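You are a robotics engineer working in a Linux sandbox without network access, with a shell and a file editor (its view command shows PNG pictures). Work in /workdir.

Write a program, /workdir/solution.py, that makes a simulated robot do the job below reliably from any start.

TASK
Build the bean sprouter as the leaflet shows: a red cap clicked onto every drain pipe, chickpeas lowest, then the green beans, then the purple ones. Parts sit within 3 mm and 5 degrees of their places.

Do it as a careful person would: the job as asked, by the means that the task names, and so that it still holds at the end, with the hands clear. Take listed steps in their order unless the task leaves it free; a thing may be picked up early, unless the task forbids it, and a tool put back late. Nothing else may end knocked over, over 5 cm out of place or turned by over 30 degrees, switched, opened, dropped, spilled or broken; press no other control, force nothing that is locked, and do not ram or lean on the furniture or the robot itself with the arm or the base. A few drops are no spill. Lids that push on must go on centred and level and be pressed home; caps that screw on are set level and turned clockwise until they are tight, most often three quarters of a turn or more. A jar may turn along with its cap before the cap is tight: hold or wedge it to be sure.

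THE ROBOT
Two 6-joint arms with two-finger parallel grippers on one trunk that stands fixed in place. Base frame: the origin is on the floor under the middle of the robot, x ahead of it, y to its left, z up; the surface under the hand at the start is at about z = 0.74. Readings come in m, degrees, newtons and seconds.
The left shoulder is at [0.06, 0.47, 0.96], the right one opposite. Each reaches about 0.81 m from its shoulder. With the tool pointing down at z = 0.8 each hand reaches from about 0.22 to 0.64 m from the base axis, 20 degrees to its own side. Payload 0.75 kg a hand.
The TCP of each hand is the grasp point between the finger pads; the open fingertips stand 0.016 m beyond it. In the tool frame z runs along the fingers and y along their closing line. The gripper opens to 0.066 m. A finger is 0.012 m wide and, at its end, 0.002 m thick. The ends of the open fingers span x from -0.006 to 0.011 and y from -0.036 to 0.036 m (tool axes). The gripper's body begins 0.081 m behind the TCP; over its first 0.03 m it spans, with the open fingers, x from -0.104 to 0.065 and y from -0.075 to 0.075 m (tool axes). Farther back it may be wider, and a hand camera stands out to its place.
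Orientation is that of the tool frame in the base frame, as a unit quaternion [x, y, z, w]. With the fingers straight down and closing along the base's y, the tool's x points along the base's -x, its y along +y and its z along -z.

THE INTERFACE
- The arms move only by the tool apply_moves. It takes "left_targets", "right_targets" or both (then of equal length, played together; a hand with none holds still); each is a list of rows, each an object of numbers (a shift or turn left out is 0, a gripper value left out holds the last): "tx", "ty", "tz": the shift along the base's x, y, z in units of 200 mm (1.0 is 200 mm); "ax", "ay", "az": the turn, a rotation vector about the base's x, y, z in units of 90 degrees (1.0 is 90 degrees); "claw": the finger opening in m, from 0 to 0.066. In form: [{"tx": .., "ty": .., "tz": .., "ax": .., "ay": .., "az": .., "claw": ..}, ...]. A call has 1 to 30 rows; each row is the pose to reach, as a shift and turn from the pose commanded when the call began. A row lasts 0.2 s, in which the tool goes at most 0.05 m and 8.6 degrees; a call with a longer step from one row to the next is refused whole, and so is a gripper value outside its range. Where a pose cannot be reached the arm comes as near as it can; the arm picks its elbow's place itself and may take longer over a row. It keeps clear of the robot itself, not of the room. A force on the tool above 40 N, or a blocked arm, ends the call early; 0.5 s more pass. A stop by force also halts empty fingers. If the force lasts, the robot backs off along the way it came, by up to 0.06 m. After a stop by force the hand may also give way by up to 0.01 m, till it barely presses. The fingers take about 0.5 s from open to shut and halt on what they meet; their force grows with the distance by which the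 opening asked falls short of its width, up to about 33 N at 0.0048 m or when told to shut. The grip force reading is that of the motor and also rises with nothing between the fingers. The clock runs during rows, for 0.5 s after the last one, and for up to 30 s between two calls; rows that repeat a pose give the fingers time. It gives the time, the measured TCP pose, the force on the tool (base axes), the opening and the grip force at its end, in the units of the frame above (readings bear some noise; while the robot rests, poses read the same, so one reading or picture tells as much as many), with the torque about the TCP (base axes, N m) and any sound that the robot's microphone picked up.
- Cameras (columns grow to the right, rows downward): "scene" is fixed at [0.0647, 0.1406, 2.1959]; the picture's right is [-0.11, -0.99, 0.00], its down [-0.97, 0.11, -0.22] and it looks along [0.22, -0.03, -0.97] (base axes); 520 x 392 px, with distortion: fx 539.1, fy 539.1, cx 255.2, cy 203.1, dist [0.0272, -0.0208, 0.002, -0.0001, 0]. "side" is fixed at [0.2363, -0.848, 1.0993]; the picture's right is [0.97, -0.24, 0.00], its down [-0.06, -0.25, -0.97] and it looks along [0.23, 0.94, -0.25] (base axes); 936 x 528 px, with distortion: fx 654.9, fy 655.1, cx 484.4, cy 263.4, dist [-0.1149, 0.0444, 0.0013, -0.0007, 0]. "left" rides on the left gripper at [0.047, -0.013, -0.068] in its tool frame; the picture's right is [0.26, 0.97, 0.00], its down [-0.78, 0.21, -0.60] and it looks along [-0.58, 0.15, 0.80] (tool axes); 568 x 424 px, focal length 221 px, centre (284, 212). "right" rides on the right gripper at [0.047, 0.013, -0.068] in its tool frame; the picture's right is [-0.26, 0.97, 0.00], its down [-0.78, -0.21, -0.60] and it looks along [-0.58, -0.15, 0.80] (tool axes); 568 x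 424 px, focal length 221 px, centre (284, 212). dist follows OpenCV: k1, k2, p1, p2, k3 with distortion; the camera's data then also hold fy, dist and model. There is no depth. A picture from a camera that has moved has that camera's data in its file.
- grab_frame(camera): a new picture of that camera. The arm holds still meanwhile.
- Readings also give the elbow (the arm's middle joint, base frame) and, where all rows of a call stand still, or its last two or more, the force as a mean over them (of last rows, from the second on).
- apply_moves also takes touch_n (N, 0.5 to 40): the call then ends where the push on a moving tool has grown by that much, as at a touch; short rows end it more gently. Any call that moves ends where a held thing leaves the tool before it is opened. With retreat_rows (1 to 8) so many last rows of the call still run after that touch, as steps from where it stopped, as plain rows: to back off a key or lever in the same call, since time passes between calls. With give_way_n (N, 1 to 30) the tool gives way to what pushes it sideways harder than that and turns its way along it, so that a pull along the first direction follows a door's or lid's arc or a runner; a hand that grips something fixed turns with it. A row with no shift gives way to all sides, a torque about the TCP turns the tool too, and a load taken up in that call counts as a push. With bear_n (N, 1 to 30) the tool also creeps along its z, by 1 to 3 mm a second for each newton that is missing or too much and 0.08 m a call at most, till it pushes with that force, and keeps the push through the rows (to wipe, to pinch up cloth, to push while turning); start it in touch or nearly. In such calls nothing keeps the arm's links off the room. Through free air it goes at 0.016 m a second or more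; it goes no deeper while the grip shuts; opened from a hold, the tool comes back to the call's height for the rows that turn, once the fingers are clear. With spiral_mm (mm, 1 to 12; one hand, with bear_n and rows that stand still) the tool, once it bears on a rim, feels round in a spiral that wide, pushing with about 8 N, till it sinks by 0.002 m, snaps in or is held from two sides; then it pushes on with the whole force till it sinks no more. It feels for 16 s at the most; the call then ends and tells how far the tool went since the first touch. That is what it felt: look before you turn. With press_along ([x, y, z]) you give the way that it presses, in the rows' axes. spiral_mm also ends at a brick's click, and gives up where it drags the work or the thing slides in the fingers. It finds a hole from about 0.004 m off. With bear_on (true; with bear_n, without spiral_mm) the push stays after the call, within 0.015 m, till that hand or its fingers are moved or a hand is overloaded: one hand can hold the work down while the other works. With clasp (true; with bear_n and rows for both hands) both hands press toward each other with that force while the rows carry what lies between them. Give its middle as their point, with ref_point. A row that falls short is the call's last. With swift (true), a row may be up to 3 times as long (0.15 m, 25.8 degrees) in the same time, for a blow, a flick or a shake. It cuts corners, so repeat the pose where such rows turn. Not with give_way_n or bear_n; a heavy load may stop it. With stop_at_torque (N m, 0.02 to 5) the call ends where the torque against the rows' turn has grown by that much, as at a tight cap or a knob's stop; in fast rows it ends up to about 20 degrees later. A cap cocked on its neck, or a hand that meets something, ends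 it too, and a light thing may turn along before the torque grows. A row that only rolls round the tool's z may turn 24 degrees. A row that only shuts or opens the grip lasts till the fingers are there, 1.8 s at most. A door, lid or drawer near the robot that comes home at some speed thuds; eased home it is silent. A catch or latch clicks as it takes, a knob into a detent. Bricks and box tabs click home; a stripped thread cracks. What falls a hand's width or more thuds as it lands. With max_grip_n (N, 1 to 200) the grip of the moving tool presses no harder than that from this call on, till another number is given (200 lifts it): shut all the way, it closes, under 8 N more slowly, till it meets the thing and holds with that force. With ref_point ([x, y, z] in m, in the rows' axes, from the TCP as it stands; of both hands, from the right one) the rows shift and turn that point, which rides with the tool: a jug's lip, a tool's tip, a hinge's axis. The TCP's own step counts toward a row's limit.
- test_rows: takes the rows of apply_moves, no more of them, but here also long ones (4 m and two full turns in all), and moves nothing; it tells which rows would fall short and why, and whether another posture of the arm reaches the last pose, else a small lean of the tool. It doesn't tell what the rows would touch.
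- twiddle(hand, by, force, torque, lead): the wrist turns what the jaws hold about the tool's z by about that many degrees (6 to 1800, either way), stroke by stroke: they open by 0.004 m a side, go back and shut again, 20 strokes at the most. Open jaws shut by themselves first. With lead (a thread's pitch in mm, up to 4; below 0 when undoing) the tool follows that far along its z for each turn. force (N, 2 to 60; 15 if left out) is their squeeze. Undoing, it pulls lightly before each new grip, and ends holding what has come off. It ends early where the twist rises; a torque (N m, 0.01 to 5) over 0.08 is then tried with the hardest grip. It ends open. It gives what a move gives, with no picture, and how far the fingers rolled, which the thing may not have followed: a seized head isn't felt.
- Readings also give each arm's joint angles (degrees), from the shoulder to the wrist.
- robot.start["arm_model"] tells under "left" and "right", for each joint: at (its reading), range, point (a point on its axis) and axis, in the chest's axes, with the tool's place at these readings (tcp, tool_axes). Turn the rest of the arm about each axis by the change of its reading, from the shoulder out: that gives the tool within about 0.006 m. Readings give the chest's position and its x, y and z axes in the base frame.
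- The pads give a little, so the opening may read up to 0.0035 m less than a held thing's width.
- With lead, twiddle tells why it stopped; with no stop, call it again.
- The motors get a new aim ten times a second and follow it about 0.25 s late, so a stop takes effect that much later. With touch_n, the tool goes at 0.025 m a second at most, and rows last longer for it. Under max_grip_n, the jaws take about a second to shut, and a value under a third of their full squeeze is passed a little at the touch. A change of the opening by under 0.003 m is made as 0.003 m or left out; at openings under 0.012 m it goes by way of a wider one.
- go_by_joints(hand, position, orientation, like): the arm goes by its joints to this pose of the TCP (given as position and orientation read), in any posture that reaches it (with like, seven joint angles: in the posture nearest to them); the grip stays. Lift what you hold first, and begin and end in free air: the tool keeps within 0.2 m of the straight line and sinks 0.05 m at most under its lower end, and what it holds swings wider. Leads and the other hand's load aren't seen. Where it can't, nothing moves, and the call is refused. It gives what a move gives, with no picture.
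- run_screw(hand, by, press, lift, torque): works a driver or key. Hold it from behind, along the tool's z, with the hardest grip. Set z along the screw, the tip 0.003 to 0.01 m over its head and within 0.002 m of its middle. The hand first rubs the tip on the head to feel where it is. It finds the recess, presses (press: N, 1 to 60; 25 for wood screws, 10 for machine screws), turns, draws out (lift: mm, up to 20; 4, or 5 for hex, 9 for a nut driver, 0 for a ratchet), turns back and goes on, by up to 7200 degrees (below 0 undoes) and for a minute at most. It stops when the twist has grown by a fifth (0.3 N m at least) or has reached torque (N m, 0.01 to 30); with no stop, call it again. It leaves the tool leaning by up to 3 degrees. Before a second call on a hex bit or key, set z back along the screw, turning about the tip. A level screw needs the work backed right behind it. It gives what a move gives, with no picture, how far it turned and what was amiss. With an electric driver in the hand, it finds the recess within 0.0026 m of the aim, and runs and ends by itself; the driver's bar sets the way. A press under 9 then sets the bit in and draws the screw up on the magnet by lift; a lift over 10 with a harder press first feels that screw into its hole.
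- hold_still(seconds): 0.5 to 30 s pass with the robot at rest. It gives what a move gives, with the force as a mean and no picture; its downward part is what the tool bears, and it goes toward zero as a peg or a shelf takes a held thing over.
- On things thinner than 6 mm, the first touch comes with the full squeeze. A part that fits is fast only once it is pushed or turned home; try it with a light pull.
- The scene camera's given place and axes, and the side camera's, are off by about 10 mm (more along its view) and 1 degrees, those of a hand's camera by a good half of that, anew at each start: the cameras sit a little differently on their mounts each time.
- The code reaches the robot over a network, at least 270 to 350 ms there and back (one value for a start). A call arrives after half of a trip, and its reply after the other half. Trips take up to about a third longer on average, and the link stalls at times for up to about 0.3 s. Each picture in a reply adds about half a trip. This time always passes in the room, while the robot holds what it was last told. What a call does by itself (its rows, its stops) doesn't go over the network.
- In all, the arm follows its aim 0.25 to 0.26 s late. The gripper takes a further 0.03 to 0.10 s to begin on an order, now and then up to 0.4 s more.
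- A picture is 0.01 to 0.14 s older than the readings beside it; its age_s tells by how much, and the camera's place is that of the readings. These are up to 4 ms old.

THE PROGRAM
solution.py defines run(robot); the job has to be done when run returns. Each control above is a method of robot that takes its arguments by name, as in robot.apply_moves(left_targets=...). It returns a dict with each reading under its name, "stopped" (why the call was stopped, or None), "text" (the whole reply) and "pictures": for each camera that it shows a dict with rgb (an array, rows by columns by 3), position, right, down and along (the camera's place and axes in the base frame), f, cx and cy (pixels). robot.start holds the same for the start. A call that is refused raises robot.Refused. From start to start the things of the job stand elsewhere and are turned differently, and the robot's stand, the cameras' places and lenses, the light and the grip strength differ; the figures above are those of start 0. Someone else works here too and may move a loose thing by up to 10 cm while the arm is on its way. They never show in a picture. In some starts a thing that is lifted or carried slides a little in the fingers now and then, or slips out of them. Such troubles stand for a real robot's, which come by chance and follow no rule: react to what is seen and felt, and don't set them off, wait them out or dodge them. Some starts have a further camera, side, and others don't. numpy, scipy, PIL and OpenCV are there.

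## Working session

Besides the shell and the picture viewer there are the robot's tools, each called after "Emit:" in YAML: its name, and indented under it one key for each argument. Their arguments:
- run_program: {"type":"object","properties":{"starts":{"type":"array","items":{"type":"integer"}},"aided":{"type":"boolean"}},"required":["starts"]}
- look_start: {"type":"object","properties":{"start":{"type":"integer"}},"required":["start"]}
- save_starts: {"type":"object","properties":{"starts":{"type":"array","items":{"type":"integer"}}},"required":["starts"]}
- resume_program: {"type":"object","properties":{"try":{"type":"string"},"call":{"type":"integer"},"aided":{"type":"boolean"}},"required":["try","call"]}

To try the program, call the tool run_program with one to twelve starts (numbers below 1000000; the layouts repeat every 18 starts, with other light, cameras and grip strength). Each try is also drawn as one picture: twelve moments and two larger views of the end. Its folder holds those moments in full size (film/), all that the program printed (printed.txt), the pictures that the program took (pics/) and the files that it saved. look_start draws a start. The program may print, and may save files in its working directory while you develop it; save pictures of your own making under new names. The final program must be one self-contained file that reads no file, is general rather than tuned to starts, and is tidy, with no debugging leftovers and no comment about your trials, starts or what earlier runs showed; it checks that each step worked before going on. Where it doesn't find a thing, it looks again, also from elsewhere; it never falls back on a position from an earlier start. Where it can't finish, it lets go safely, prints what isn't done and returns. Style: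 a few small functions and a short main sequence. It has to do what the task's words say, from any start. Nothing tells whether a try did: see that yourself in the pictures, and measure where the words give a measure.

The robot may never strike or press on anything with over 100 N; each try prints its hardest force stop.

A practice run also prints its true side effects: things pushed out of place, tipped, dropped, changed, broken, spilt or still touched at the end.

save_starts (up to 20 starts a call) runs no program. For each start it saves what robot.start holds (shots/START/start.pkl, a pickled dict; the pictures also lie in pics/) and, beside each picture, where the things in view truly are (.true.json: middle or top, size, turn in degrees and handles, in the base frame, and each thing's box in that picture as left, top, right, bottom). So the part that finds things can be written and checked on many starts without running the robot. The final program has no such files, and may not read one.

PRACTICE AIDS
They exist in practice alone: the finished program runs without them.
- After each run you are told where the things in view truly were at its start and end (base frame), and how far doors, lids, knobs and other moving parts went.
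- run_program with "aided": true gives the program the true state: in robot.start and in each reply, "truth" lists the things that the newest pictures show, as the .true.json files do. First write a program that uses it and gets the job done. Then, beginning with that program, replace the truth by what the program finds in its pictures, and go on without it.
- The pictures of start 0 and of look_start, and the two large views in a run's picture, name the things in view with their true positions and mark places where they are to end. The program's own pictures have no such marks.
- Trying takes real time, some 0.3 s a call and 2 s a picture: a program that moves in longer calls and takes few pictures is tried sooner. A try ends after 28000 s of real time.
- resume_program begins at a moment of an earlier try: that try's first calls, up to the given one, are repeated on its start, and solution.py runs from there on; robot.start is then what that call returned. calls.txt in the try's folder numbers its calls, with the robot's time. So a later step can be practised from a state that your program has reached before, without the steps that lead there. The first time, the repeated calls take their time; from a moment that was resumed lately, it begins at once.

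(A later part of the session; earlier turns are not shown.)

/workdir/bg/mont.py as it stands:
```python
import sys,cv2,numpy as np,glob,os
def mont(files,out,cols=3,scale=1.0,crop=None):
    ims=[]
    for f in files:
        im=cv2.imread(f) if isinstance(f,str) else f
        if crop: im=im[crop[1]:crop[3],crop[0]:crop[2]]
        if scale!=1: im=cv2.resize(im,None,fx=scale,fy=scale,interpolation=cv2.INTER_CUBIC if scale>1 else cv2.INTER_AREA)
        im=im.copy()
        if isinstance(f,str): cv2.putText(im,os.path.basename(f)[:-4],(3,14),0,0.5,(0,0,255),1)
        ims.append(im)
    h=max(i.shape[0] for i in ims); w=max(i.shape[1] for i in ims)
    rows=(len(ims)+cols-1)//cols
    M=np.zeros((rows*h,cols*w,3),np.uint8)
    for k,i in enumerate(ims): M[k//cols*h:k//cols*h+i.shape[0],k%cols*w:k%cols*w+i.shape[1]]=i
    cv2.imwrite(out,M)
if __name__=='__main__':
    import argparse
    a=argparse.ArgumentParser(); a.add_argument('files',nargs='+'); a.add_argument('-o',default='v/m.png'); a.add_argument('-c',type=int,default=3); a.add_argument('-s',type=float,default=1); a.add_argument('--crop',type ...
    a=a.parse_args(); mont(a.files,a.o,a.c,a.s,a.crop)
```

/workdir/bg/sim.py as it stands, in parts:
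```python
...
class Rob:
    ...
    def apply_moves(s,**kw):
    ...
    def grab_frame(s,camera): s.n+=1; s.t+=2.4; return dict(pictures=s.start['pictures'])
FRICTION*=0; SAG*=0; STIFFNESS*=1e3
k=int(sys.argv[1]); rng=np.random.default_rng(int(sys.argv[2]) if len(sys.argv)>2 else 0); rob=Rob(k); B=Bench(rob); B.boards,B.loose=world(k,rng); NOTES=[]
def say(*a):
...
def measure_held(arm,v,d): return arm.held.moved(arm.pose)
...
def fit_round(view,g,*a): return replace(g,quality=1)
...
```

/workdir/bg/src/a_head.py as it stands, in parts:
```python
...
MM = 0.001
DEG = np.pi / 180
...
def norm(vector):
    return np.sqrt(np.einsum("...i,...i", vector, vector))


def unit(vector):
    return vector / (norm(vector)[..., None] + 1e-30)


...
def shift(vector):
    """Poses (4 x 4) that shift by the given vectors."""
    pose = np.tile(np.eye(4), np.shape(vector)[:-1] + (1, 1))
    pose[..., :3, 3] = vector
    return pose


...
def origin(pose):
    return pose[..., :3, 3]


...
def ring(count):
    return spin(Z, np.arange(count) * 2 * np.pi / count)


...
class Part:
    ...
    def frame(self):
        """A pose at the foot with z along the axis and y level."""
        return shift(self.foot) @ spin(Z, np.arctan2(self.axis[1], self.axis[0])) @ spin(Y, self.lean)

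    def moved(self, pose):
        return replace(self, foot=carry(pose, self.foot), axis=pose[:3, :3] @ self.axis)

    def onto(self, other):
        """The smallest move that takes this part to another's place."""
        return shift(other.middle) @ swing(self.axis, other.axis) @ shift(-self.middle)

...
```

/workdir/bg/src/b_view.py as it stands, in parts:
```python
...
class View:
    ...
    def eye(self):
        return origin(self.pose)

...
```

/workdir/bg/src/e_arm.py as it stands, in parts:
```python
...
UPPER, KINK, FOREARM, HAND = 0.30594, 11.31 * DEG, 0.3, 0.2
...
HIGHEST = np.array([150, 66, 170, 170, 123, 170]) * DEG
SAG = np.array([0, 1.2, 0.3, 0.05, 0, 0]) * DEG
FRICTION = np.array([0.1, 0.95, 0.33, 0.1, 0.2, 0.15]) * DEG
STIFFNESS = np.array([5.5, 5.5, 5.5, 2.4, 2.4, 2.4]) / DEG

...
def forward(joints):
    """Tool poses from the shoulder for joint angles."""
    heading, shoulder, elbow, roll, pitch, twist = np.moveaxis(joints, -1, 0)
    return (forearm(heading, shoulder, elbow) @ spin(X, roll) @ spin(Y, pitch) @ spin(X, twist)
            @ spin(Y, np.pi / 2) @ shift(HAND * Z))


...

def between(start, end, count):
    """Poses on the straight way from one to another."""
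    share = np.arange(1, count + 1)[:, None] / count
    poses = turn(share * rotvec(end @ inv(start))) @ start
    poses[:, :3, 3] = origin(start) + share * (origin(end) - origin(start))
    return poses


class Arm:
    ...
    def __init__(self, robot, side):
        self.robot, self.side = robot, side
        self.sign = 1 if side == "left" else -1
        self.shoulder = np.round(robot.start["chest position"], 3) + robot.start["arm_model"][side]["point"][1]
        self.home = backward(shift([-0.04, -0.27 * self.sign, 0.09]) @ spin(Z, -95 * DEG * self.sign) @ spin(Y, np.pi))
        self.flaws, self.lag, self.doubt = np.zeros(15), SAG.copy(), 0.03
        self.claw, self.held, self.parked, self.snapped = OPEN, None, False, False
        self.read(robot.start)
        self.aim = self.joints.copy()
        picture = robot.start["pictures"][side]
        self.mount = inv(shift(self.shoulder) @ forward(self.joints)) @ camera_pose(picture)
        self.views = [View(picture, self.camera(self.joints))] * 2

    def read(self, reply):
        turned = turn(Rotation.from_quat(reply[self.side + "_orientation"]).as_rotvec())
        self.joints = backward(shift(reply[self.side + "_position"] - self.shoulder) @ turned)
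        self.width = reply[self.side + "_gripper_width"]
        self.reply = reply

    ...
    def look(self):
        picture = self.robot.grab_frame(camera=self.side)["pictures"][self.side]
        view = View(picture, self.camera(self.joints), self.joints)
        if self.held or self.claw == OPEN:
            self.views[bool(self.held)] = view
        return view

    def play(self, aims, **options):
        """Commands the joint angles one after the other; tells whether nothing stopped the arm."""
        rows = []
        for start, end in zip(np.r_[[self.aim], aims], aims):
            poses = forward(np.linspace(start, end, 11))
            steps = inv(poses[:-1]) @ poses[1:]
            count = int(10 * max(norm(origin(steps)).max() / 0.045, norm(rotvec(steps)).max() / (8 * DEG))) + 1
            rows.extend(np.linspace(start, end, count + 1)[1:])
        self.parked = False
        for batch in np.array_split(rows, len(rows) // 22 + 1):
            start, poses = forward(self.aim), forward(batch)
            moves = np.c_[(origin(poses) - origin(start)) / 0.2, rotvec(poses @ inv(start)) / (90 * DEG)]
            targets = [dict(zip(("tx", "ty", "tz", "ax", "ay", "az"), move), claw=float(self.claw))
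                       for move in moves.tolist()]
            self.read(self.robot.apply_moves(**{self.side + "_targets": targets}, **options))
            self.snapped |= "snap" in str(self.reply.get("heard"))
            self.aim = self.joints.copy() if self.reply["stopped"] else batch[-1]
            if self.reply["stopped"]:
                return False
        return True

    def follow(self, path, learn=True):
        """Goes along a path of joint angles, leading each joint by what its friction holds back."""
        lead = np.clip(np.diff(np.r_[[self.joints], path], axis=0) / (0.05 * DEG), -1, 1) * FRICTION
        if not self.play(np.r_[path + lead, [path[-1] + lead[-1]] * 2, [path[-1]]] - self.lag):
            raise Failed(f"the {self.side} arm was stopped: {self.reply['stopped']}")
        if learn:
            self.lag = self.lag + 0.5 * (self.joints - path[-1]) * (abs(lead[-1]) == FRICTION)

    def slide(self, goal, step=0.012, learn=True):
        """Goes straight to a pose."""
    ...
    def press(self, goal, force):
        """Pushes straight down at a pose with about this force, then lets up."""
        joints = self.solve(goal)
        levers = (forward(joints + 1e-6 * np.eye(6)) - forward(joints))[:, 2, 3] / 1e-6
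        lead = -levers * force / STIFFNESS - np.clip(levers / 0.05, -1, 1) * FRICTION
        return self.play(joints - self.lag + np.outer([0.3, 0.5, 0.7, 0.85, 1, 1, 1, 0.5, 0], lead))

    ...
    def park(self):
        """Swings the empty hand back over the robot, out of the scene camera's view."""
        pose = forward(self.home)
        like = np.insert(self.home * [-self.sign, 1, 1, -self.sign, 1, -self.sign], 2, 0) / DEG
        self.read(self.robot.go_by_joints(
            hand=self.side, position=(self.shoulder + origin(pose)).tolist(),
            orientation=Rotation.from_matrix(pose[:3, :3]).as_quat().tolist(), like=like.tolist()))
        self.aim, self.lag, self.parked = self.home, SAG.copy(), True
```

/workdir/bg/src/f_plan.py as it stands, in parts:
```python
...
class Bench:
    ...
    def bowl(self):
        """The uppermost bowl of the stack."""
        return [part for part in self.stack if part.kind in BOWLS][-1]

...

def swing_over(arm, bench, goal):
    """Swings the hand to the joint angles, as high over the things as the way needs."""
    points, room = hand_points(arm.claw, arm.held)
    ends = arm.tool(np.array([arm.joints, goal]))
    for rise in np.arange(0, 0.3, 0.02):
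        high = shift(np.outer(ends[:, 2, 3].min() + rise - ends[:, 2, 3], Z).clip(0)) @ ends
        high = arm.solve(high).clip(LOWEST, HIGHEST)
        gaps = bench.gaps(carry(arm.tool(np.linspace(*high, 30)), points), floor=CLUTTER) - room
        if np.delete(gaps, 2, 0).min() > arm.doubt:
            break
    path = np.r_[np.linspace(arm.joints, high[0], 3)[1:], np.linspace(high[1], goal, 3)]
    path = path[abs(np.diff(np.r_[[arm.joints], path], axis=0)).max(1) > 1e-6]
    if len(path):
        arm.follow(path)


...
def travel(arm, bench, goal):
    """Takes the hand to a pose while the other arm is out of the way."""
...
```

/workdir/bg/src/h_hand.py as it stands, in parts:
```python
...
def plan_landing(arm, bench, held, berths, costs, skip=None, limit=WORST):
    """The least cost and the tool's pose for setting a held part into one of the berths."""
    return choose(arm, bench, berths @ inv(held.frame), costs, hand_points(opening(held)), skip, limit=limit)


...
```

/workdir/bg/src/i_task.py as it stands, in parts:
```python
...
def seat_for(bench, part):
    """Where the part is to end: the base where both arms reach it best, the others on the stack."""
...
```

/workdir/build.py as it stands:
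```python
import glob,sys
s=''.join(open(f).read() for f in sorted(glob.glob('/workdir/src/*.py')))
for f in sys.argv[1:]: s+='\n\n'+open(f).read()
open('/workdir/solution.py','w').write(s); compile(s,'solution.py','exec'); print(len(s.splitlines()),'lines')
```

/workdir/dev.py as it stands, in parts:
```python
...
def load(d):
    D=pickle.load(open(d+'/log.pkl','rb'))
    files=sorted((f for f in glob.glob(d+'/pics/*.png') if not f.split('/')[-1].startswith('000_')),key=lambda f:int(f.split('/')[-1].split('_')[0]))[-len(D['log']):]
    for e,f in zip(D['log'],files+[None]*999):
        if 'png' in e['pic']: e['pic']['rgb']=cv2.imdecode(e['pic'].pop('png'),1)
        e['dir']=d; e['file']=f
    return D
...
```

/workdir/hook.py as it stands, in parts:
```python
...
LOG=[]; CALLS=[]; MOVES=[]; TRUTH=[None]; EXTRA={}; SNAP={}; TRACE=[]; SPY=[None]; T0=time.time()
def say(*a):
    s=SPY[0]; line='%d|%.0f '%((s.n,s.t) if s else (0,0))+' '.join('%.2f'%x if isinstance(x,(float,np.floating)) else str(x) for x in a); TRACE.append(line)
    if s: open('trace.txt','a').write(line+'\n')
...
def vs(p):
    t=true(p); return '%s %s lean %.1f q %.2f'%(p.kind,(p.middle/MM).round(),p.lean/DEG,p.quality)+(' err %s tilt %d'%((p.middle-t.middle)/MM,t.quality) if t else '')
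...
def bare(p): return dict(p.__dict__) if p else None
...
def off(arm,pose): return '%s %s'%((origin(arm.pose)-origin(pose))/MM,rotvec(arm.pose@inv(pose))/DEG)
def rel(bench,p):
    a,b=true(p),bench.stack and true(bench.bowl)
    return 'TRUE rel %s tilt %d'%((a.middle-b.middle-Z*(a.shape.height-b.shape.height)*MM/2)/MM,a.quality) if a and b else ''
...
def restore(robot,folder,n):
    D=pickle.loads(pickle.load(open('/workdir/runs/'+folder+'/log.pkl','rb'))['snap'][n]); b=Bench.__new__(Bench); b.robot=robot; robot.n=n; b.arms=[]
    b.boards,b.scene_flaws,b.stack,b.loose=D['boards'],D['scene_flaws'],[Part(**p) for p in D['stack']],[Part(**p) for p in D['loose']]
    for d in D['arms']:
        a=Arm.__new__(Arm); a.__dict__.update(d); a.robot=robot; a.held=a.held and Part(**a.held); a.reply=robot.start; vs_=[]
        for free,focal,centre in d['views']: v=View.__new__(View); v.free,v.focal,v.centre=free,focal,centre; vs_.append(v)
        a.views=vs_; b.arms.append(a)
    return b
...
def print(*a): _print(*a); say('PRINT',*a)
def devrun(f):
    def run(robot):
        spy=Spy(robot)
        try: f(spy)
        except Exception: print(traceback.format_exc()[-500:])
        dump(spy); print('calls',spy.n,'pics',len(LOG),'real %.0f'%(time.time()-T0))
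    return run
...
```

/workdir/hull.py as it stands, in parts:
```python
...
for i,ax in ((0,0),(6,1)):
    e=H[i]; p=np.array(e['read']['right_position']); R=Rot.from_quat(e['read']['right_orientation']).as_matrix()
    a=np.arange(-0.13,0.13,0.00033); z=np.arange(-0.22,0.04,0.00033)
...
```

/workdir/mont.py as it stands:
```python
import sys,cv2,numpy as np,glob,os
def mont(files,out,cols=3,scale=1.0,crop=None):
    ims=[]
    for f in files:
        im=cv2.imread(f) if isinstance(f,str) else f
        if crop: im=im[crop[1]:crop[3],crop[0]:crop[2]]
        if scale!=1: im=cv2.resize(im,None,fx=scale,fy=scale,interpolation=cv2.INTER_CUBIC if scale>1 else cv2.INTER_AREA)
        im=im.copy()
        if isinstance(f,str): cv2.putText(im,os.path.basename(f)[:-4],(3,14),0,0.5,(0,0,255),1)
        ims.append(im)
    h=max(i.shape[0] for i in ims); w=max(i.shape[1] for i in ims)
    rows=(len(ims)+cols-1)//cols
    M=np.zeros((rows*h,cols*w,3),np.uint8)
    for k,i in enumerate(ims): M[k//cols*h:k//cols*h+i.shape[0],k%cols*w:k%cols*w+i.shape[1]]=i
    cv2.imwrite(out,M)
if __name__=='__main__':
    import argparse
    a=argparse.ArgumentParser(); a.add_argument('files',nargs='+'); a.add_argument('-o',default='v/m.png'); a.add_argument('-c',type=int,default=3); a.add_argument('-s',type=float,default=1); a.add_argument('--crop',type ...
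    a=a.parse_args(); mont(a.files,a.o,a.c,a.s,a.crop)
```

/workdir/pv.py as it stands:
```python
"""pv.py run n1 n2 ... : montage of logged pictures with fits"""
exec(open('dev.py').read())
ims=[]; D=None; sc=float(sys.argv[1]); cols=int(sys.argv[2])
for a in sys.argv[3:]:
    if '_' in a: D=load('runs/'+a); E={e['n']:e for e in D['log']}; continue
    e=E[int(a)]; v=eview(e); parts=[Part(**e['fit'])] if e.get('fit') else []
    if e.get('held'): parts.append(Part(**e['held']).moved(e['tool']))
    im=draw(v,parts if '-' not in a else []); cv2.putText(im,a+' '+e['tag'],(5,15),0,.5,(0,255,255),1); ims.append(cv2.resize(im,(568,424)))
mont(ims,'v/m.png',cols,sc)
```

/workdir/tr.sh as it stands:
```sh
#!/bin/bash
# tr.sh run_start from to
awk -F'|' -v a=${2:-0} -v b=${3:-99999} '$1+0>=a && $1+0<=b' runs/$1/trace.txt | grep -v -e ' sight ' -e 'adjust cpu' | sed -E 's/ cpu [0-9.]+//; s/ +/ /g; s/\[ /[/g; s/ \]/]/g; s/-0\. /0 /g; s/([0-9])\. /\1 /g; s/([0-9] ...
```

View /workdir/v/m.png

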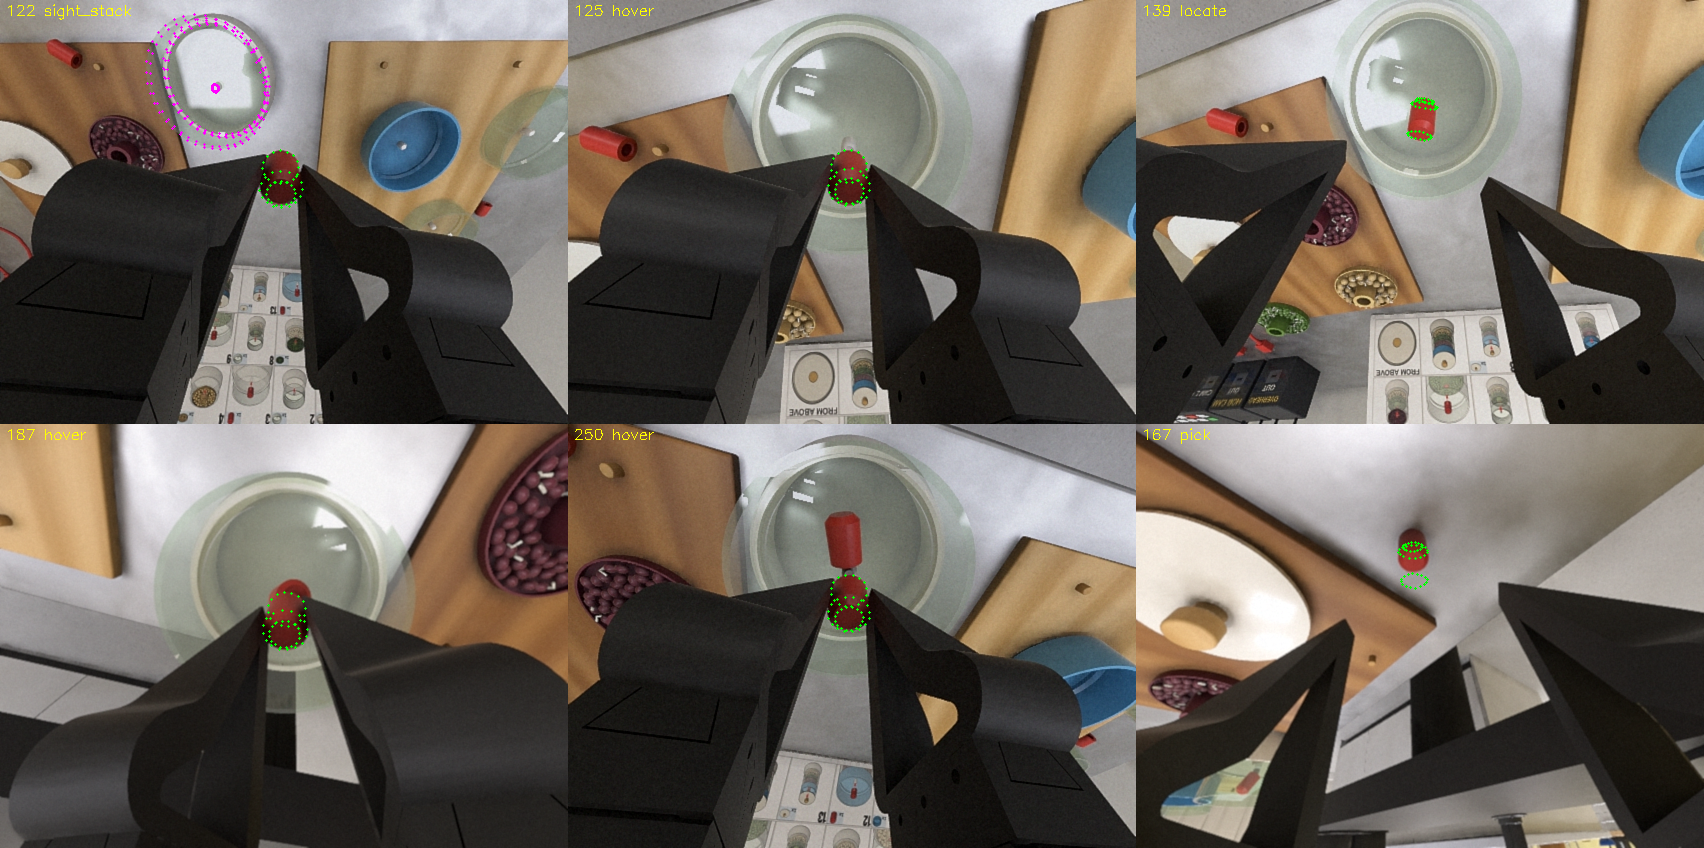

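```bash
cd /workdir; ./tr.sh 015_start7 85 290 150 | grep -v -e settle -e ' plan ' -e ' grip' | cut -c1-150; echo; ./tr.sh 015_start12 105 215 150| grep -v -e settle -e ' plan ' -e ' grip'
```

```text
85 refit left True base [327 31 763] lean 1.3 q 0.70 err [1 -4 1.1] tilt 0 moved [1.2 -1.7 -5.4] 
85 DONE base real 362
85 STEP tier
90 refit left True tier [557 236 773] lean 0.2 q 0.69 err [-0.3 -2 -1.1] tilt 0 moved [-0.8 1.1 -1.1] 
92 refit left True tier [556 236 773] lean 0.3 q 0.74 err [-1.3 -1.8 -1.1] tilt 0 moved [-1.1 0.2 0] 
97 held tier [554 239 831] lean 0.8 q 0.56 err [-1 -1.6 -1.1] tilt 1 shift [2 -0.7 -0] [-0.1 0 0] w 1.50
99 held tier [364 -42 884] lean 0.2 q 0.56 err [1.8 -2.3 -1] tilt 0 shift [0 0 0.1] [-0.1 0 0] w 1.50
99 stack base [327 31 762] lean 0.0 q 0.00 err [0.7 -3.6 0.5] tilt 0 moved [0.1 0.8 0]
102 held tier [329 29 827] lean 0.2 q 0.63 err [0.8 -2.2 0.1] tilt 0 shift [0 -0.1 -0.1] [-0.1 0 0] w 1.50
103 hover tilt 0 TRUE rel [2 -4 65.5] tilt 0 est [2.1 -2.6 65.1]
107 release (([326.5, 31.8, 779.2]), ([-0.2, 0.4, 39.2]), 'F', [-1.0, 1.6, -1.4])
109 refit left True tier [327 31 802] lean 0.8 q 0.69 err [1.1 -2.6 1.4] tilt 0 moved [0.6 -0.1 1.2] TRUE rel [0 -1 39.5] tilt 0
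109 DONE tier real 447
109 STEP cap
115 refit left True cap [384 304 761] lean 89.9 q 0.99 err [-1.3 -1.4 -0.3] tilt 89 moved [-6.8 -6.8 8.7] 
117 refit left True cap [383 303 761] lean 90.0 q 0.99 err [-1.6 -1.5 0] tilt 89 moved [-0.4 -0.1 0.3] 
122 held cap [385 303 819] lean 89.8 q 0.77 err [-1 -1.9 0.5] tilt 89 shift [0.2 -0.8 0.1] [0 0 -0.1] w 16.70
126 held cap [553 285 786] lean 8.3 q 0.68 err [-2.6 -1.6 -1.3] tilt 7 shift [-0.2 -0.1 0] [0 -0.1 -0.1] w 16.70
127 hover tilt 54 TRUE rel [230 253 -4] tilt 7 est [226.7 254 -5.3]
130 release (([554.6, 286.7, 753.7]), ([227.9, 255.3, -25.3]), 'F', [2.1, -0.2, -0.4])
132 refit left True cap [556 286 764] lean 0.3 q 0.69 err [-0.9 -1.7 -0.1] tilt 0 moved [1.4 -0.5 -1.8] 
134 refit left True cap [556 286 764] lean 0.0 q 0.62 err [-1.3 -1.7 -0.1] tilt 0 moved [-0.4 0.1 0] 
140 held cap [555 286 816] lean 0.2 q 0.67 err [-2 -2.4 -1.5] tilt 0 shift [-0.5 0.5 1.4] [-0.5 -0.1 0] w 16.70
142 held cap [318 133 904] lean 0.8 q 0.72 err [0.2 -3.3 -0.3] tilt 0 shift [0.1 0.2 -0.3] [-0.6 0.2 0] w 16.70
142 stack tier [328 32 801] lean 0.0 q 0.00 err [1.7 -1.9 0] tilt 0 moved [1 0.7 0]
145 held cap [328 31 826] lean 0.2 q 0.71 err [0.5 -3.1 -1] tilt 1 shift [0 -0.1 0] [0 0.2 0] w 16.70
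146 hover tilt 1 TRUE rel [1 0 36] tilt 1 est [-0.1 -1.2 35]
151 press 12 [0 -0.3 3.9] [0.1 0.1 0] False 16.70
152 !! apply_moves None ['heard: snap']
152 press 18 [0.2 -0.5 2.2] [0.2 0.3 0] True 16.70
154 release (([327.8, 31.7, 785.2]), ([0.1, -0.4, 6.2]), 'F', [-3.4, 5.3, -0.8])
156 refit left True cap [329 31 795] lean 0.0 q 0.83 err [1.2 -3 0] tilt 0 moved [1.4 -0.7 -2.2] TRUE rel [0 0 4] tilt 0
156 DONE cap real 650
156 STEP chickpeas
161 refit right True chickpeas [542 -147 764] lean 0.6 q 0.89 err [1.1 -2.5 -1.5] tilt 0 moved [-2.7 2.4 -1.5] 
163 refit right True chickpeas [542 -148 764] lean 0.4 q 0.87 err [1.1 -2.8 -1.7] tilt 0 moved [0 -0.2 -0.2] 
168 held chickpeas [536 -150 816] lean 0.7 q 0.72 err [0.5 -3 0] tilt 1 shift [-1.4 -1 -1.7] [0 0.3 -0] w 27.00
170 held chickpeas [352 -125 925] lean 0.4 q 0.76 err [0.7 -2.9 0.2] tilt 1 shift [0 0 -0.1] [0.1 0 0] w 27.00
170 stack tier [330 31 801] lean 0.0 q 0.00 err [1.5 -3.1 0] tilt 0 moved [1.8 -1.2 0]
173 held chickpeas [330 31 840] lean 0.2 q 0.76 err [1.1 -3.6 -0.5] tilt 1 shift [0 0 -0] [0 0 0] w 27.00
174 hover tilt 10 TRUE rel [1 1 47] tilt 1 est [0.6 0.4 46.5]
182 release (([329.3, 29.8, 785.5]), ([-0.2, -1.2, 6.5]), 'F', [1.6, 2.5, -0.2])
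184 refit right True chickpeas [330 31 795] lean 0.1 q 0.87 err [2.2 -2.2 -2.2] tilt 0 moved [0.8 1 -4.6] TRUE rel [0 -1 4] tilt 0
188 refit left True chickpeas [331 30 794] lean 1.1 q 0.88 err [2.9 -2.9 -2.6] tilt 0 moved [1 -0.7 -0.5] TRUE rel [0 -1 4] tilt 0
193 held chickpeas [329 32 851] lean 1.5 q 0.71 err [2.4 -3.2 -1.2] tilt 0 shift [0.6 -0.3 -1.6] [0.4 -0.2 0] w 28.10
195 held chickpeas [331 189 937] lean 0.4 q 0.72 err [1.6 -3.3 -0.4] tilt 1 shift [0 0 -0] [-0.1 0 -0] w 28.10
195 stack tier [329 34 801] lean 0.0 q 0.00 err [1.2 -0.5 0] tilt 0 moved [-0.3 3.5 0]
198 held chickpeas [329 34 838] lean 0.2 q 0.73 err [2.1 -3.5 -1.4] tilt 1 shift [0 0 -0] [0.1 0 0] w 28.10
199 hover tilt 1 TRUE rel [-1 3 46] tilt 1 est [0 0 44.6]
205 release (([329.8, 32.4, 789.3]), ([0.6, -2.1, 10.3]), 'F', [-2.5, 3.7, -0.2])
207 refit left True chickpeas [330 32 795] lean 1.0 q 0.89 err [1.8 -4.1 -2.5] tilt 0 moved [0.2 -0.5 -8.8] TRUE rel [0 1 4] tilt 0
209 refit left True chickpeas [329 31 794] lean 0.9 q 0.90 err [1.1 -4.8 -2.8] tilt 0 moved [-0.8 -0.9 -0.3] TRUE rel [0 1 4] tilt 0
216 held chickpeas [331 32 850] lean 1.4 q 0.74 err [1.6 -4.8 -1.1] tilt 0 shift [-0.2 1.2 -1.8] [1.1 -0.4 0] w 28.90
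218 held chickpeas [169 31 919] lean 0.3 q 0.77 err [1.6 -5.3 -0] tilt 2 shift [0 0 -0] [0 0 0] w 28.90
218 stack tier [328 33 801] lean 0.0 q 0.00 err [0.5 -2.7 0] tilt 0 moved [-0.7 -1.2 0]
221 held chickpeas [329 32 836] lean 0.4 q 0.72 err [1.6 -4.1 -1.6] tilt 2 shift [0 0 -0.1] [0.1 -0.1 0] w 28.90
222 hover tilt 1 TRUE rel [-1 0 45] tilt 2 est [0.1 -1.3 43.4]
227 release (([328.3, 32.3, 787]), ([-0.2, -0.9, 8]), 'F', [1.5, -2.0, -0.4])
229 refit left True chickpeas [329 32 794] lean 1.0 q 0.91 err [1.5 -5.1 -2.8] tilt 0 moved [0.4 -0.6 -6.8] TRUE rel [0 1 4] tilt 0
231 refit left True chickpeas [328 32 794] lean 1.1 q 0.90 err [0.8 -5.1 -2.8] tilt 0 moved [-0.8 -0.1 0.1] TRUE rel [0 1 4] tilt 0
237 held chickpeas [327 34 853] lean 1.1 q 0.73 err [1.1 -4.1 -1] tilt 1 shift [0.1 -0.3 -2.2] [0.5 -0.2 0] w 27.00
239 held chickpeas [166 47 923] lean 0.5 q 0.74 err [1.1 -5.7 -0.9] tilt 1 shift [0 0 -0.1] [0.2 0 0] w 27.00
239 stack tier [327 33 801] lean 0.0 q 0.00 err [1.1 -2.7 0] tilt 0 moved [-1.3 0.1 0]
242 held chickpeas [328 33 835] lean 0.3 q 0.72 err [1.4 -4.9 -0.7] tilt 2 shift [0 0 0.1] [-0.3 0 -0] w 27.00
243 hover tilt 1 TRUE rel [1 2 43] tilt 2 est [1.2 -0.2 42.3]
248 release (([327.6, 33 , 789]), ([0.5, -0.3, 10]), 'F', [-1.2, 2.6, -0.2])
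250 refit left True chickpeas [328 33 794] lean 0.9 q 0.91 err [1.7 -4.7 -2.7] tilt 0 moved [0.3 0.1 -8.7] TRUE rel [0 2 4] tilt 0
252 refit left True chickpeas [328 33 794] lean 1.1 q 0.90 err [2.4 -4.9 -2.9] tilt 0 moved [0.7 -0.1 -0.2] TRUE rel [0 2 4] tilt 0
258 held chickpeas [328 32 851] lean 1.9 q 0.71 err [2.2 -4.7 -0.7] tilt 0 shift [-0.8 -0.2 -2.2] [1.2 -0.2 0] w 27.00
260 held chickpeas [175 -12 920] lean 0.6 q 0.70 err [2.7 -5.8 -0.5] tilt 2 shift [0 0 0.1] [-0.4 0 -0] w 27.00
260 stack tier [328 33 801] lean 0.0 q 0.00 err [1.6 -3.5 0] tilt 0 moved [0.5 0.2 0]
263 held chickpeas [327 34 840] lean 0.2 q 0.70 err [1.6 -3.8 -1.2] tilt 1 shift [0 0 -0.1] [0 0.1 -0] w 27.00
264 hover tilt 1 TRUE rel [-1 1 48] tilt 1 est [-1 0.7 46.8]
272 release (([327.3, 34.1, 786.9]), ([-0.2, 0.6, 7.9]), 'F', [1.2, -2.7, 0.2])
274 refit left True chickpeas [328 34 794] lean 0.9 q 0.92 err [1.6 -3.9 -2.9] tilt 0 moved [0.4 -0.1 -6.8] TRUE rel [0 1 4] tilt 0
276 refit left True chickpeas [328 33 795] lean 1.2 q 0.91 err [1.8 -4.7 -2.4] tilt 0 moved [0.3 -0.8 0.5] TRUE rel [0 1 4] tilt 0
281 held chickpeas [328 35 852] lean 1.1 q 0.72 err [1.7 -4.4 -1.4] tilt 0 shift [0.5 0.6 -1.4] [0.3 -0.1 -0] w 27.00
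283 held chickpeas [192 -54 924] lean 0.4 q 0.74 err [3.1 -5.3 -0.7] tilt 1 shift [0 0 -0] [0.1 -0.1 0] w 27.00
283 stack tier [327 34 801] lean 0.0 q 0.00 err [1.9 -3.6 0] tilt 0 moved [-0.7 0.9 0]
286 held chickpeas [326 34 837] lean 0.4 q 0.74 err [1.7 -4.3 -1.2] tilt 1 shift [0 0 -0.1] [0.2 0 0] w 27.00
287 hover tilt 0 TRUE rel [-1 0 45] tilt 1 est [-1.2 -0.6 43.8]

109 held tier [408 290 837] lean 0.4 q 0.58 err [0.3 1.8 1.7] tilt 0 shift [4.3 -0.1 -0.4] [0 -0.1 0] w 2.60
111 held tier [346 -21 892] lean 0.3 q 0.59 err [1.4 1.3 -0.5] tilt 0 shift [0.1 -0.1 0.6] [0.2 -0.5 0] w 2.60
111 stack base [331 -9 762] lean 0.0 q 0.00 err [0.6 1.1 0.5] tilt 0 moved [-1.2 0.9 0]
114 held tier [332 -10 823] lean 0.6 q 0.53 err [0.6 1.4 -0.1] tilt 1 shift [-0.2 0 0] [-0.3 0.2 -0] w 2.60
115 hover tilt 0 TRUE rel [1 -1 61.5] tilt 1 est [1.1 -0.7 60.9]
119 release (([330.1, -8.5, 778.6]), ([-0.5, 0.4, 38.6]), 'F', [-0.2, 1.2, -1.1])
121 refit left True tier [331 -10 801] lean 0.6 q 0.66 err [0.9 1.1 0.4] tilt 0 moved [0.7 -1.2 0.7] TRUE rel [0 -1 39.5] tilt 0
121 DONE tier real 479
121 STEP cap
126 refit left True cap [298 227 761] lean 89.9 q 0.97 err [1.1 0.8 0.4] tilt 89 moved [-1.4 -13.5 9.3] 
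129 refit left True cap [298 228 761] lean 89.9 q 0.99 err [1.1 1.8 0.2] tilt 89 moved [0.2 1 -0.2] 
134 held cap [300 228 823] lean 88.5 q 0.67 err [0.7 2.4 1.5] tilt 89 shift [0.3 -0.8 -1.2] [0.7 -0.3 -1.2] w 16.80
138 held cap [461 390 774] lean 7.7 q 0.53 err [0.2 3 2] tilt 7 shift [0 -0.1 -0.3] [0.2 -0.4 -0.3] w 16.80
139 hover tilt 52 TRUE rel [131 398 -19] tilt 7 est [130.6 398.8 -17]
142 release (([460.4, 391.7, 743.3]), ([129.9, 400.6, -35.7]), 'F', [-2.4, -0.5, 3.3])
144 refit left True cap [460 391 752] lean 0.3 q 0.70 err [-1.1 1.7 0.1] tilt 0 moved [-0.6 -1.1 -3.2] 
146 refit left True cap [460 390 752] lean 0.1 q 0.61 err [-1 1 0.1] tilt 0 moved [0.1 -0.6 -0] 
151 held cap [458 390 808] lean 8.1 q 0.49 err [-1.3 -0.6 -1.6] tilt 0 shift [-1.3 0.3 0.9] [-7.6 2.9 0.6] w 17.00
153 held cap [276 30 924] lean 2.5 q 0.54 err [0.1 -0.8 -1.2] tilt 8 shift [1 -0.4 -1.7] [2 -1.8 -0.3] w 17.00
153 stack tier [330 -8 801] lean 0.0 q 0.00 err [0 3.5 0] tilt 0 moved [-0.6 1.4 0]
156 held cap [330 -7 826] lean 2.4 q 0.67 err [1.2 0 -0.4] tilt 6 shift [0.5 0 -0.6] [2.1 -0.4 -0.2] w 17.00
157 hover tilt 4 TRUE rel [-1 4 35] tilt 6 est [0.2 0.5 34.6]
161 !! apply_moves None ['heard: snap']
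161 press 12 [0.8 -0.5 -0.8] [-0.2 -0.1 0.1] True 17.00
163 release (([330.9, -8.2, 782.2]), ([0.9, -0.6, 3.2]), 'F', [-0.2, 0.8, -0.3])
165 refit left True cap [331 -7 795] lean 0.4 q 0.80 err [0.5 1.8 0] tilt 0 moved [-0.4 0.9 0.9] TRUE rel [0 0 4] tilt 0
165 DONE cap real 667
165 STEP chickpeas
170 refit right True chickpeas [535 -260 764] lean 0.8 q 0.91 err [2.3 -0.5 -2.2] tilt 0 moved [0.5 -0.6 -2.2] 
172 refit right True chickpeas [536 -261 764] lean 1.0 q 0.89 err [2.5 -0.6 -2] tilt 0 moved [0.2 -0.1 0.1] 
178 held chickpeas [532 -262 817] lean 1.2 q 0.74 err [2.2 0.2 -0.9] tilt 1 shift [0.1 0 -1.4] [0.3 0.3 0] w 29.10
180 held chickpeas [320 -20 860] lean 0.5 q 0.75 err [2.6 0.1 -0.2] tilt 1 shift [0 0 -0] [0 0 0] w 29.10
180 PRINT chickpeas: the stack is not where it was
184 held chickpeas [505 -267 790] lean 0.7 q 0.77 err [2.4 -0.3 -0.6] tilt 1 shift [0 0 -0.1] [0.1 0 0] w 29.10
185 hover tilt 0 TRUE rel [173 -258 -2] tilt 1 est [175.4 -259.8 -2.6]
188 release (([505.9, -270.1, 752.7]), ([175.9, -262.5, -26.3]), 'F', [-0.2, 0.3, -1.0])
193 refit right True chickpeas [505 -270 764] lean 0.8 q 0.91 err [2.4 -1 -2.1] tilt 0 moved [0.6 -0.1 -2.1] 
195 refit right True chickpeas [506 -270 764] lean 1.4 q 0.86 err [2.7 -1 -1.8] tilt 0 moved [0.4 -0.1 0.3] 
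200 held chickpeas [505 -272 820] lean 1.3 q 0.74 err [3 -0.8 -0.7] tilt 1 shift [-0.3 -1.6 -1.4] [-0.1 0.3 -0] w 28.70
202 held chickpeas [318 -16 867] lean 0.1 q 0.73 err [3.1 0.1 -0.5] tilt 1 shift [0 0 0] [-0.2 0 0] w 28.70
202 PRINT chickpeas: the stack is not where it was
206 held chickpeas [507 -269 789] lean 0.4 q 0.77 err [1.9 -0.6 -0.5] tilt 1 shift [0 0 0] [0 0 0] w 28.70
207 hover tilt 0 TRUE rel [175 -259 -4] tilt 1 est [176.9 -261.1 -4.5]
210 release (([505.7, -269.1, 752.9]), ([175.7, -261.6, -26.1]), 'F', [2.3, 0.7, 0.2])
215 refit right True chickpeas [505 -269 764] lean 0.8 q 0.90 err [2.2 -0.1 -1.8] tilt 0 moved [0.4 0.8 -1.8] 
```

```bash
cd /workdir; export OMP_NUM_THREADS=1 OPENBLAS_NUM_THREADS=1; python3 pv.py 1 3 015_start12 153 180 111 015_start7 195 170 173
```

```text
(no output)
```

View /workdir/v/m.png

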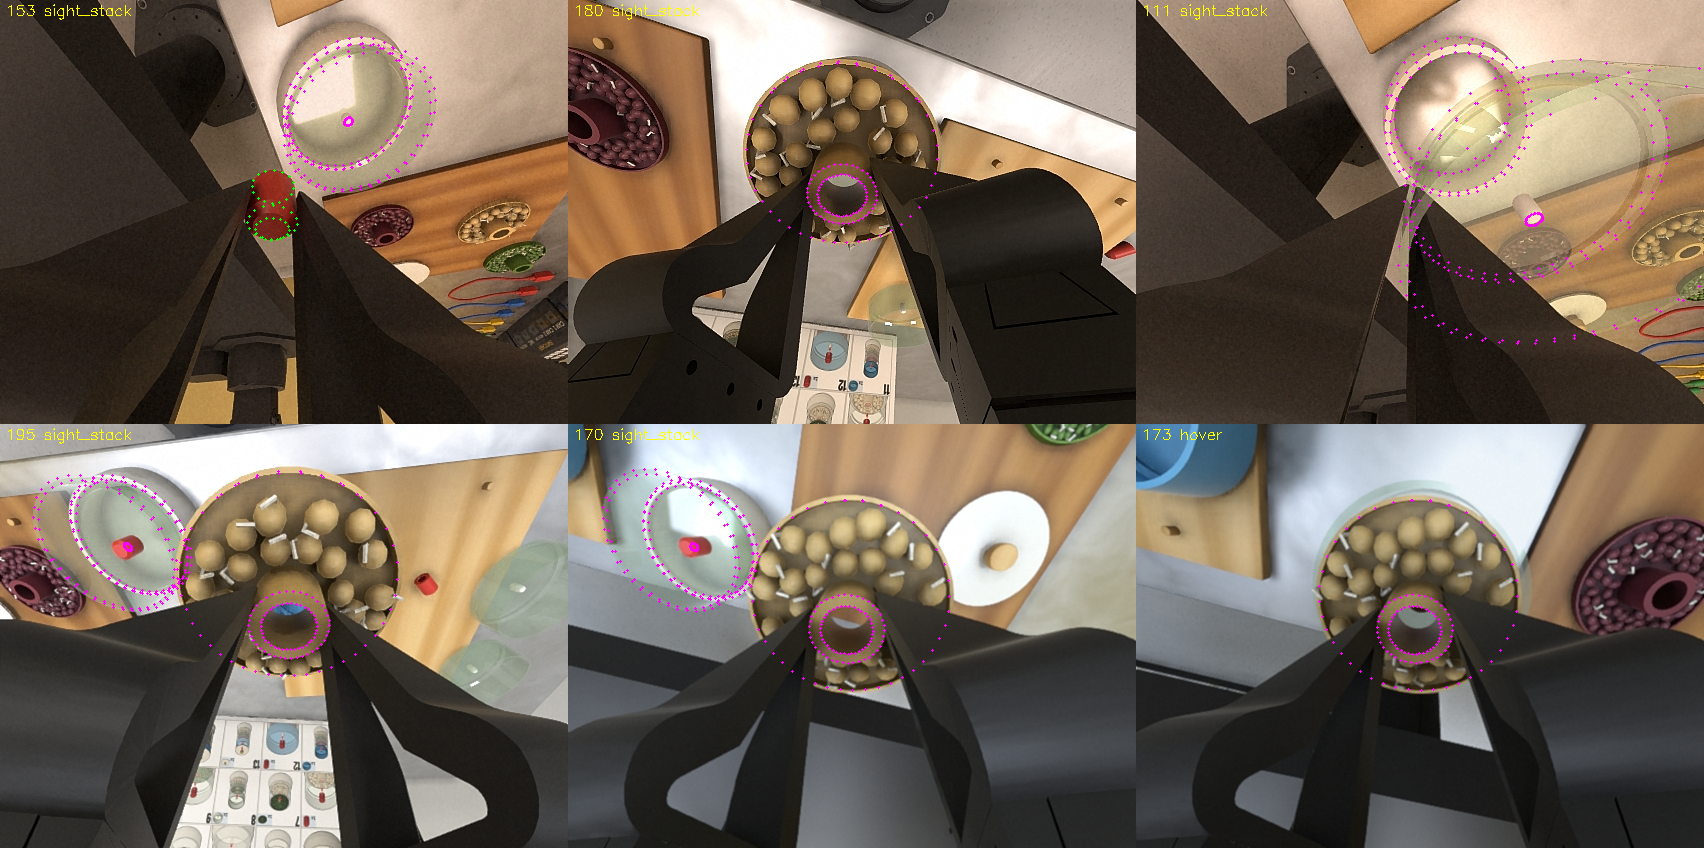

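```bash
cd /workdir; export OMP_NUM_THREADS=1 OPENBLAS_NUM_THREADS=1
cat > t14.py <<'E'
exec(open('dev.py').read()); np.set_printoptions(precision=2)
D=load('runs/015_start12'); c=[c for c in D['calls'] if c['r'].get('stopped')][0]; i=D['calls'].index(c); p=D['calls'][i-1]
print(p['r']['right_position'],p['r']['right_joint angles']); print(c['r']['right_position'],c['r']['right_joint angles'],c['r']['right_force'],c['r']['t']-p['r']['t'])
for r in c['kw']['right_targets'][:7]: print(np.array([r[k] for k in('tx','ty','tz')])*200,np.array([r[k] for k in('ax','ay','az')])*90)
R=[]
for d in sorted(glob.glob('runs/015_*')):
    D=load(d); C={c['n']:c for c in D['calls']}
    for m in D['moves']:
        st=C[m['n']]['stack']
        if not m['learn'] or ('mount' in st and m['held']=='cap' and 'start8' in d) or ('pick' in st and 'start8' in d) or 'let_go' in st: continue
        P=np.r_[[m['q0']],m['path']]; dq=P[-1]-P[-2]; lead=np.clip(dq/(.05*DEG),-1,1)*FRICTION
        R.append((d[-2:]+m['side'][0],m['q'],m['q']-m['q0'],dq,m['q']-(m['path'][-1]+lead-m['lag']),m['q']-m['path'][-1],'settle' in st,'swing_over' in st,bool(m['held'])))
tag=np.array([r[0] for r in R]); q,mv,dq,off,miss=(np.array([r[i] for r in R]) for i in range(1,6)); sett,sw,held=(np.array([r[i] for r in R]) for i in (6,7,8))
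print(len(R))
for name,sel in (('swing',sw),('slide',~sw&~sett),('settle',sett)):
    e=(origin(forward(q[sel]))-origin(forward((q-miss)[sel])))/MM; print(name,sel.sum(),'joint rms',np.sqrt((miss[sel]**2).mean(0))/DEG,'cart rms',np.sqrt((e**2).mean(0)))
T=forward(q); reach=norm(origin(T)[:,:2]); 
for j in range(6):
    ok=(abs(dq[:,j])>.05*DEG)&(abs(mv[:,j])>.15*DEG)&(np.sign(mv[:,j])==np.sign(dq[:,j]))&(reach>.2); s=np.sign(dq[ok,j]); y=off[ok,j]/DEG
    g1=np.sin(q[ok,1]+KINK); g2=np.sin(q[ok,1]+q[ok,2]); g3=(T[ok,:2,2]*unit(origin(T)[ok,:2])).sum(1)
    for nm,F in (('const',[1+0*s,s]),('grav',[1+0*s,s,g1,g2,g3,s*g1,s*g2,sw[ok]*s,held[ok]])):
        F=np.array(F,float).T; b=np.linalg.lstsq(F,y,rcond=None)[0]; print(j,nm,ok.sum(),b,'res %.2f'%(y-F@b).std())
    res=y-F@b; print('     per arm centre',np.array([res[tag[ok]==t].mean() for t in np.unique(tag)]),'band',np.array([(res*s)[tag[ok]==t].mean() for t in np.unique(tag)]))
E
python3 t14.py
```

```text
[0.4875, -0.1072, 0.789] [43.0, 52.4, 0.0, 59.0, -8.2, 67.0, 43.0]
[0.4761, -0.1181, 0.7992] [43.0, 52.3, 0.0, 57.2, -7.9, 74.3, 41.9] [-4.1, -4.3, -4.5] 2.200000000000017
[-2.81 -3.19 26.7 ] [-0.97  1.1   0.14]
[-6.71 -6.77 66.61] [-0.96  1.12  0.06]
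[-41.21  11.36  65.66] [-0.24  0.3   3.23]
[-77.93  24.75  63.81] [ 0.58 -0.42  6.43]
[-116.2    33.19   61.05] [ 1.5  -1.01  9.67]
[-155.36   36.52   57.37] [ 2.5  -1.49 12.93]
[-154.63   36.15   15.31] [ 1.01 -0.31 12.88]
954
swing 503 joint rms [0.2  0.54 0.44 0.17 0.3  0.25] cart rms [1.44 1.38 3.51]
slide 308 joint rms [0.1  0.53 0.35 0.16 0.26 0.21] cart rms [1.29 1.17 4.81]
settle 143 joint rms [0.07 0.17 0.26 0.11 0.24 0.16] cart rms [0.67 0.94 1.53]
0 const 483 [-0.   -0.11] res 0.18
0 grav 483 [-0.08 -0.1  -0.04  0.1   0.05  0.02 -0.01 -0.01  0.04] res 0.18
     per arm centre [-0.   -0.03 -0.02  0.01  0.02  0.02  0.    0.01] band [ 0.02 -0.04  0.01 -0.01 -0.02  0.03  0.02 -0.  ]
1 const 805 [ 1.27 -1.03] res 0.48
1 grav 805 [-0.08 -0.48  1.03  0.85  0.13 -0.55 -0.36 -0.01  0.1 ] res 0.31
     per arm centre [-0.08  0.02 -0.02 -0.03  0.05  0.01 -0.01 -0.05] band [ 0.03 -0.09  0.02  0.14  0.03 -0.03 -0.04  0.06]
2 const 835 [ 0.37 -0.36] res 0.39
2 grav 835 [ 0.1  -0.34  0.04  0.26 -0.2   0.11 -0.11  0.04  0.06] res 0.38
     per arm centre [ 0.09  0.01  0.02 -0.07 -0.03 -0.05  0.03 -0.08] band [-0.1   0.01 -0.    0.08  0.05 -0.02 -0.03 -0.01]
3 const 539 [ 0.01 -0.09] res 0.17
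3 grav 539 [-0.09 -0.21  0.    0.13 -0.08 -0.06  0.21 -0.04 -0.  ] res 0.16
     per arm centre [ 0.05 -0.01  0.02 -0.07  0.03 -0.03 -0.05 -0.05] band [-0.02  0.04  0.   -0.04 -0.01 -0.01 -0.01  0.01]
4 const 855 [ 0.01 -0.2 ] res 0.26
4 grav 855 [-0.17 -0.41 -0.02  0.22  0.12  0.12  0.08  0.09 -0.04] res 0.26
     per arm centre [-0.07  0.02 -0.03  0.08  0.02  0.06 -0.   -0.  ] band [ 0.05 -0.01 -0.    0.06  0.01  0.02 -0.03 -0.11]
5 const 656 [ 0.01 -0.15] res 0.23
5 grav 656 [ 0.   -0.27 -0.   -0.02  0.05  0.01  0.16 -0.04  0.06] res 0.23
     per arm centre [ 0.02 -0.03 -0.03  0.04  0.01  0.    0.07 -0.03] band [-0.01  0.05 -0.02 -0.07 -0.    0.01 -0.   -0.01]
```

```bash
cd /workdir; export OMP_NUM_THREADS=1 OPENBLAS_NUM_THREADS=1; cat > ed.py <<'E'
def sub(f,a,b):
    f=f if '.' in f else __import__('glob').glob('/workdir/src/%s_*.py'%f)[0]
    s=open(f).read(); assert s.count(a)==1,(f,a,s.count(a)); open(f,'w').write(s.replace(a,b))
E
python3 - <<'E'
from ed import sub
sub('e','''SAG = np.array([0, 1.2, 0.3, 0.05, 0, 0]) * DEG
FRICTION = np.array([0.1, 0.95, 0.33, 0.1, 0.2, 0.15]) * DEG
''','')
sub('e','''def between(start, end, count):''','''def softness(joints):
    """How far the joints sag below their commands, and how far friction holds them back."""
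    load = 1.03 * np.sin(joints[..., 1:2] + KINK) + 0.85 * np.sin(joints[..., 1:2] + joints[..., 2:3])
    load = load * np.eye(6)[1]
    return (load + [0, 0, 0.35, 0, 0, 0]) * DEG, (0.48 * load + [0.11, 0.48, 0.36, 0.1, 0.2, 0.15]) * DEG


def between(start, end, count):''')
sub('e','np.zeros(15), SAG.copy(), 0.03','np.zeros(15), np.zeros(6), 0.03')
sub('e','self.home, SAG.copy(), True','self.home, np.zeros(6), True')
sub('e','''        lead = np.clip(np.diff(np.r_[[self.joints], path], axis=0) / (0.05 * DEG), -1, 1) * FRICTION
        if not self.play(np.r_[path + lead, [path[-1] + lead[-1]] * 2, [path[-1]]] - self.lag):
''','''        sag, friction = softness(path)
        way = np.clip(np.diff(np.r_[[self.joints], path], axis=0) / (0.05 * DEG), -1, 1)
        aims = path - sag - self.lag
        led = aims + way * friction
        if not self.play(np.r_[led, [led[-1], led[-1], aims[-1]]]):
''')
sub('e','(abs(lead[-1]) == FRICTION)','(abs(way[-1]) == 1)')
sub('e','''        lead = -levers * force / STIFFNESS - np.clip(levers / 0.05, -1, 1) * FRICTION
        return self.play(joints - self.lag + np.outer(''','''        sag, friction = softness(joints)
        lead = -levers * force / STIFFNESS - np.clip(levers / 0.05, -1, 1) * friction
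        return self.play(joints - sag - self.lag + np.outer(''')
sub('e','norm(origin(steps)).max() / 0.045','norm(origin(steps)).max() / (0.025 if self.held else 0.045)')
sub('sim.py','FRICTION*=0; SAG*=0; STIFFNESS*=1e3','STIFFNESS*=1e3\ndef softness(q): return 0*q,0*q')
E
cat > x6.py <<'E'
def exp(robot):
    bench=restore(robot,'015_start8',120); arm=[a for a in bench.arms if a.held][0]; arm.lag*=0
    seat=seat_for(bench,arm.held); bowl=bench.bowl
    def both():
        v=arm.look(); held=measure_held(arm,v,1*MM); fit=fit_round(v,bowl,(2*MM,2*MM,1*DEG),held); LOG[-1].update(fit=bare(fit),guess=bare(bowl))
        say('   both',vs(fit),rel(bench,held),'est',(held.foot-fit.foot)/MM); return held,fit
    for k,(dx,dy) in enumerate([(0,0),(2,0),(0,2),(-2,0),(0,-2),(3,0),(0,3),(-3,0),(0,-3),(3,3),(-3,-3),(4,-2),(-2,4),(0,0)]):
        pose=plan_landing(arm,bench,arm.held,seat.frame@ring(36),0)[1]
        if k==0: travel(arm,bench,shift(.06*Z)@pose)
        else: arm.slide(shift(.045*Z)@pose)
        arm.slide(shift(.032*Z)@pose)
        held,fit=both(); bowl.foot=fit.foot; seat=seat_for(bench,arm.held)
        pose=shift(np.array([dx,dy,0])*MM)@arm.held.moved(pose).onto(seat)@pose
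        arm.slide(shift(.019*Z)@pose); a=off(arm,shift(.019*Z)@pose)
        arm.slide(shift(.007*Z)@pose,3*MM,learn=False)
        say('TRIAL',dx,dy,'above',a,'down',off(arm,pose),arm.reply[arm.side+'_force']); both()
        if origin(arm.pose)[2]-origin(pose)[2]>.011:
            r=robot.apply_moves(**{arm.side+'_targets':[dict(claw=0.0)]*3},bear_n=6,spiral_mm=4,press_along=[0,0,-1]); arm.read(r); arm.aim=arm.joints.copy()
            say('SPIRAL',off(arm,pose),arm.reply[arm.side+'_force']); both()
run=devrun(exp)
E
python3 build.py hook.py x6.py
```

```text
1447 lines
```

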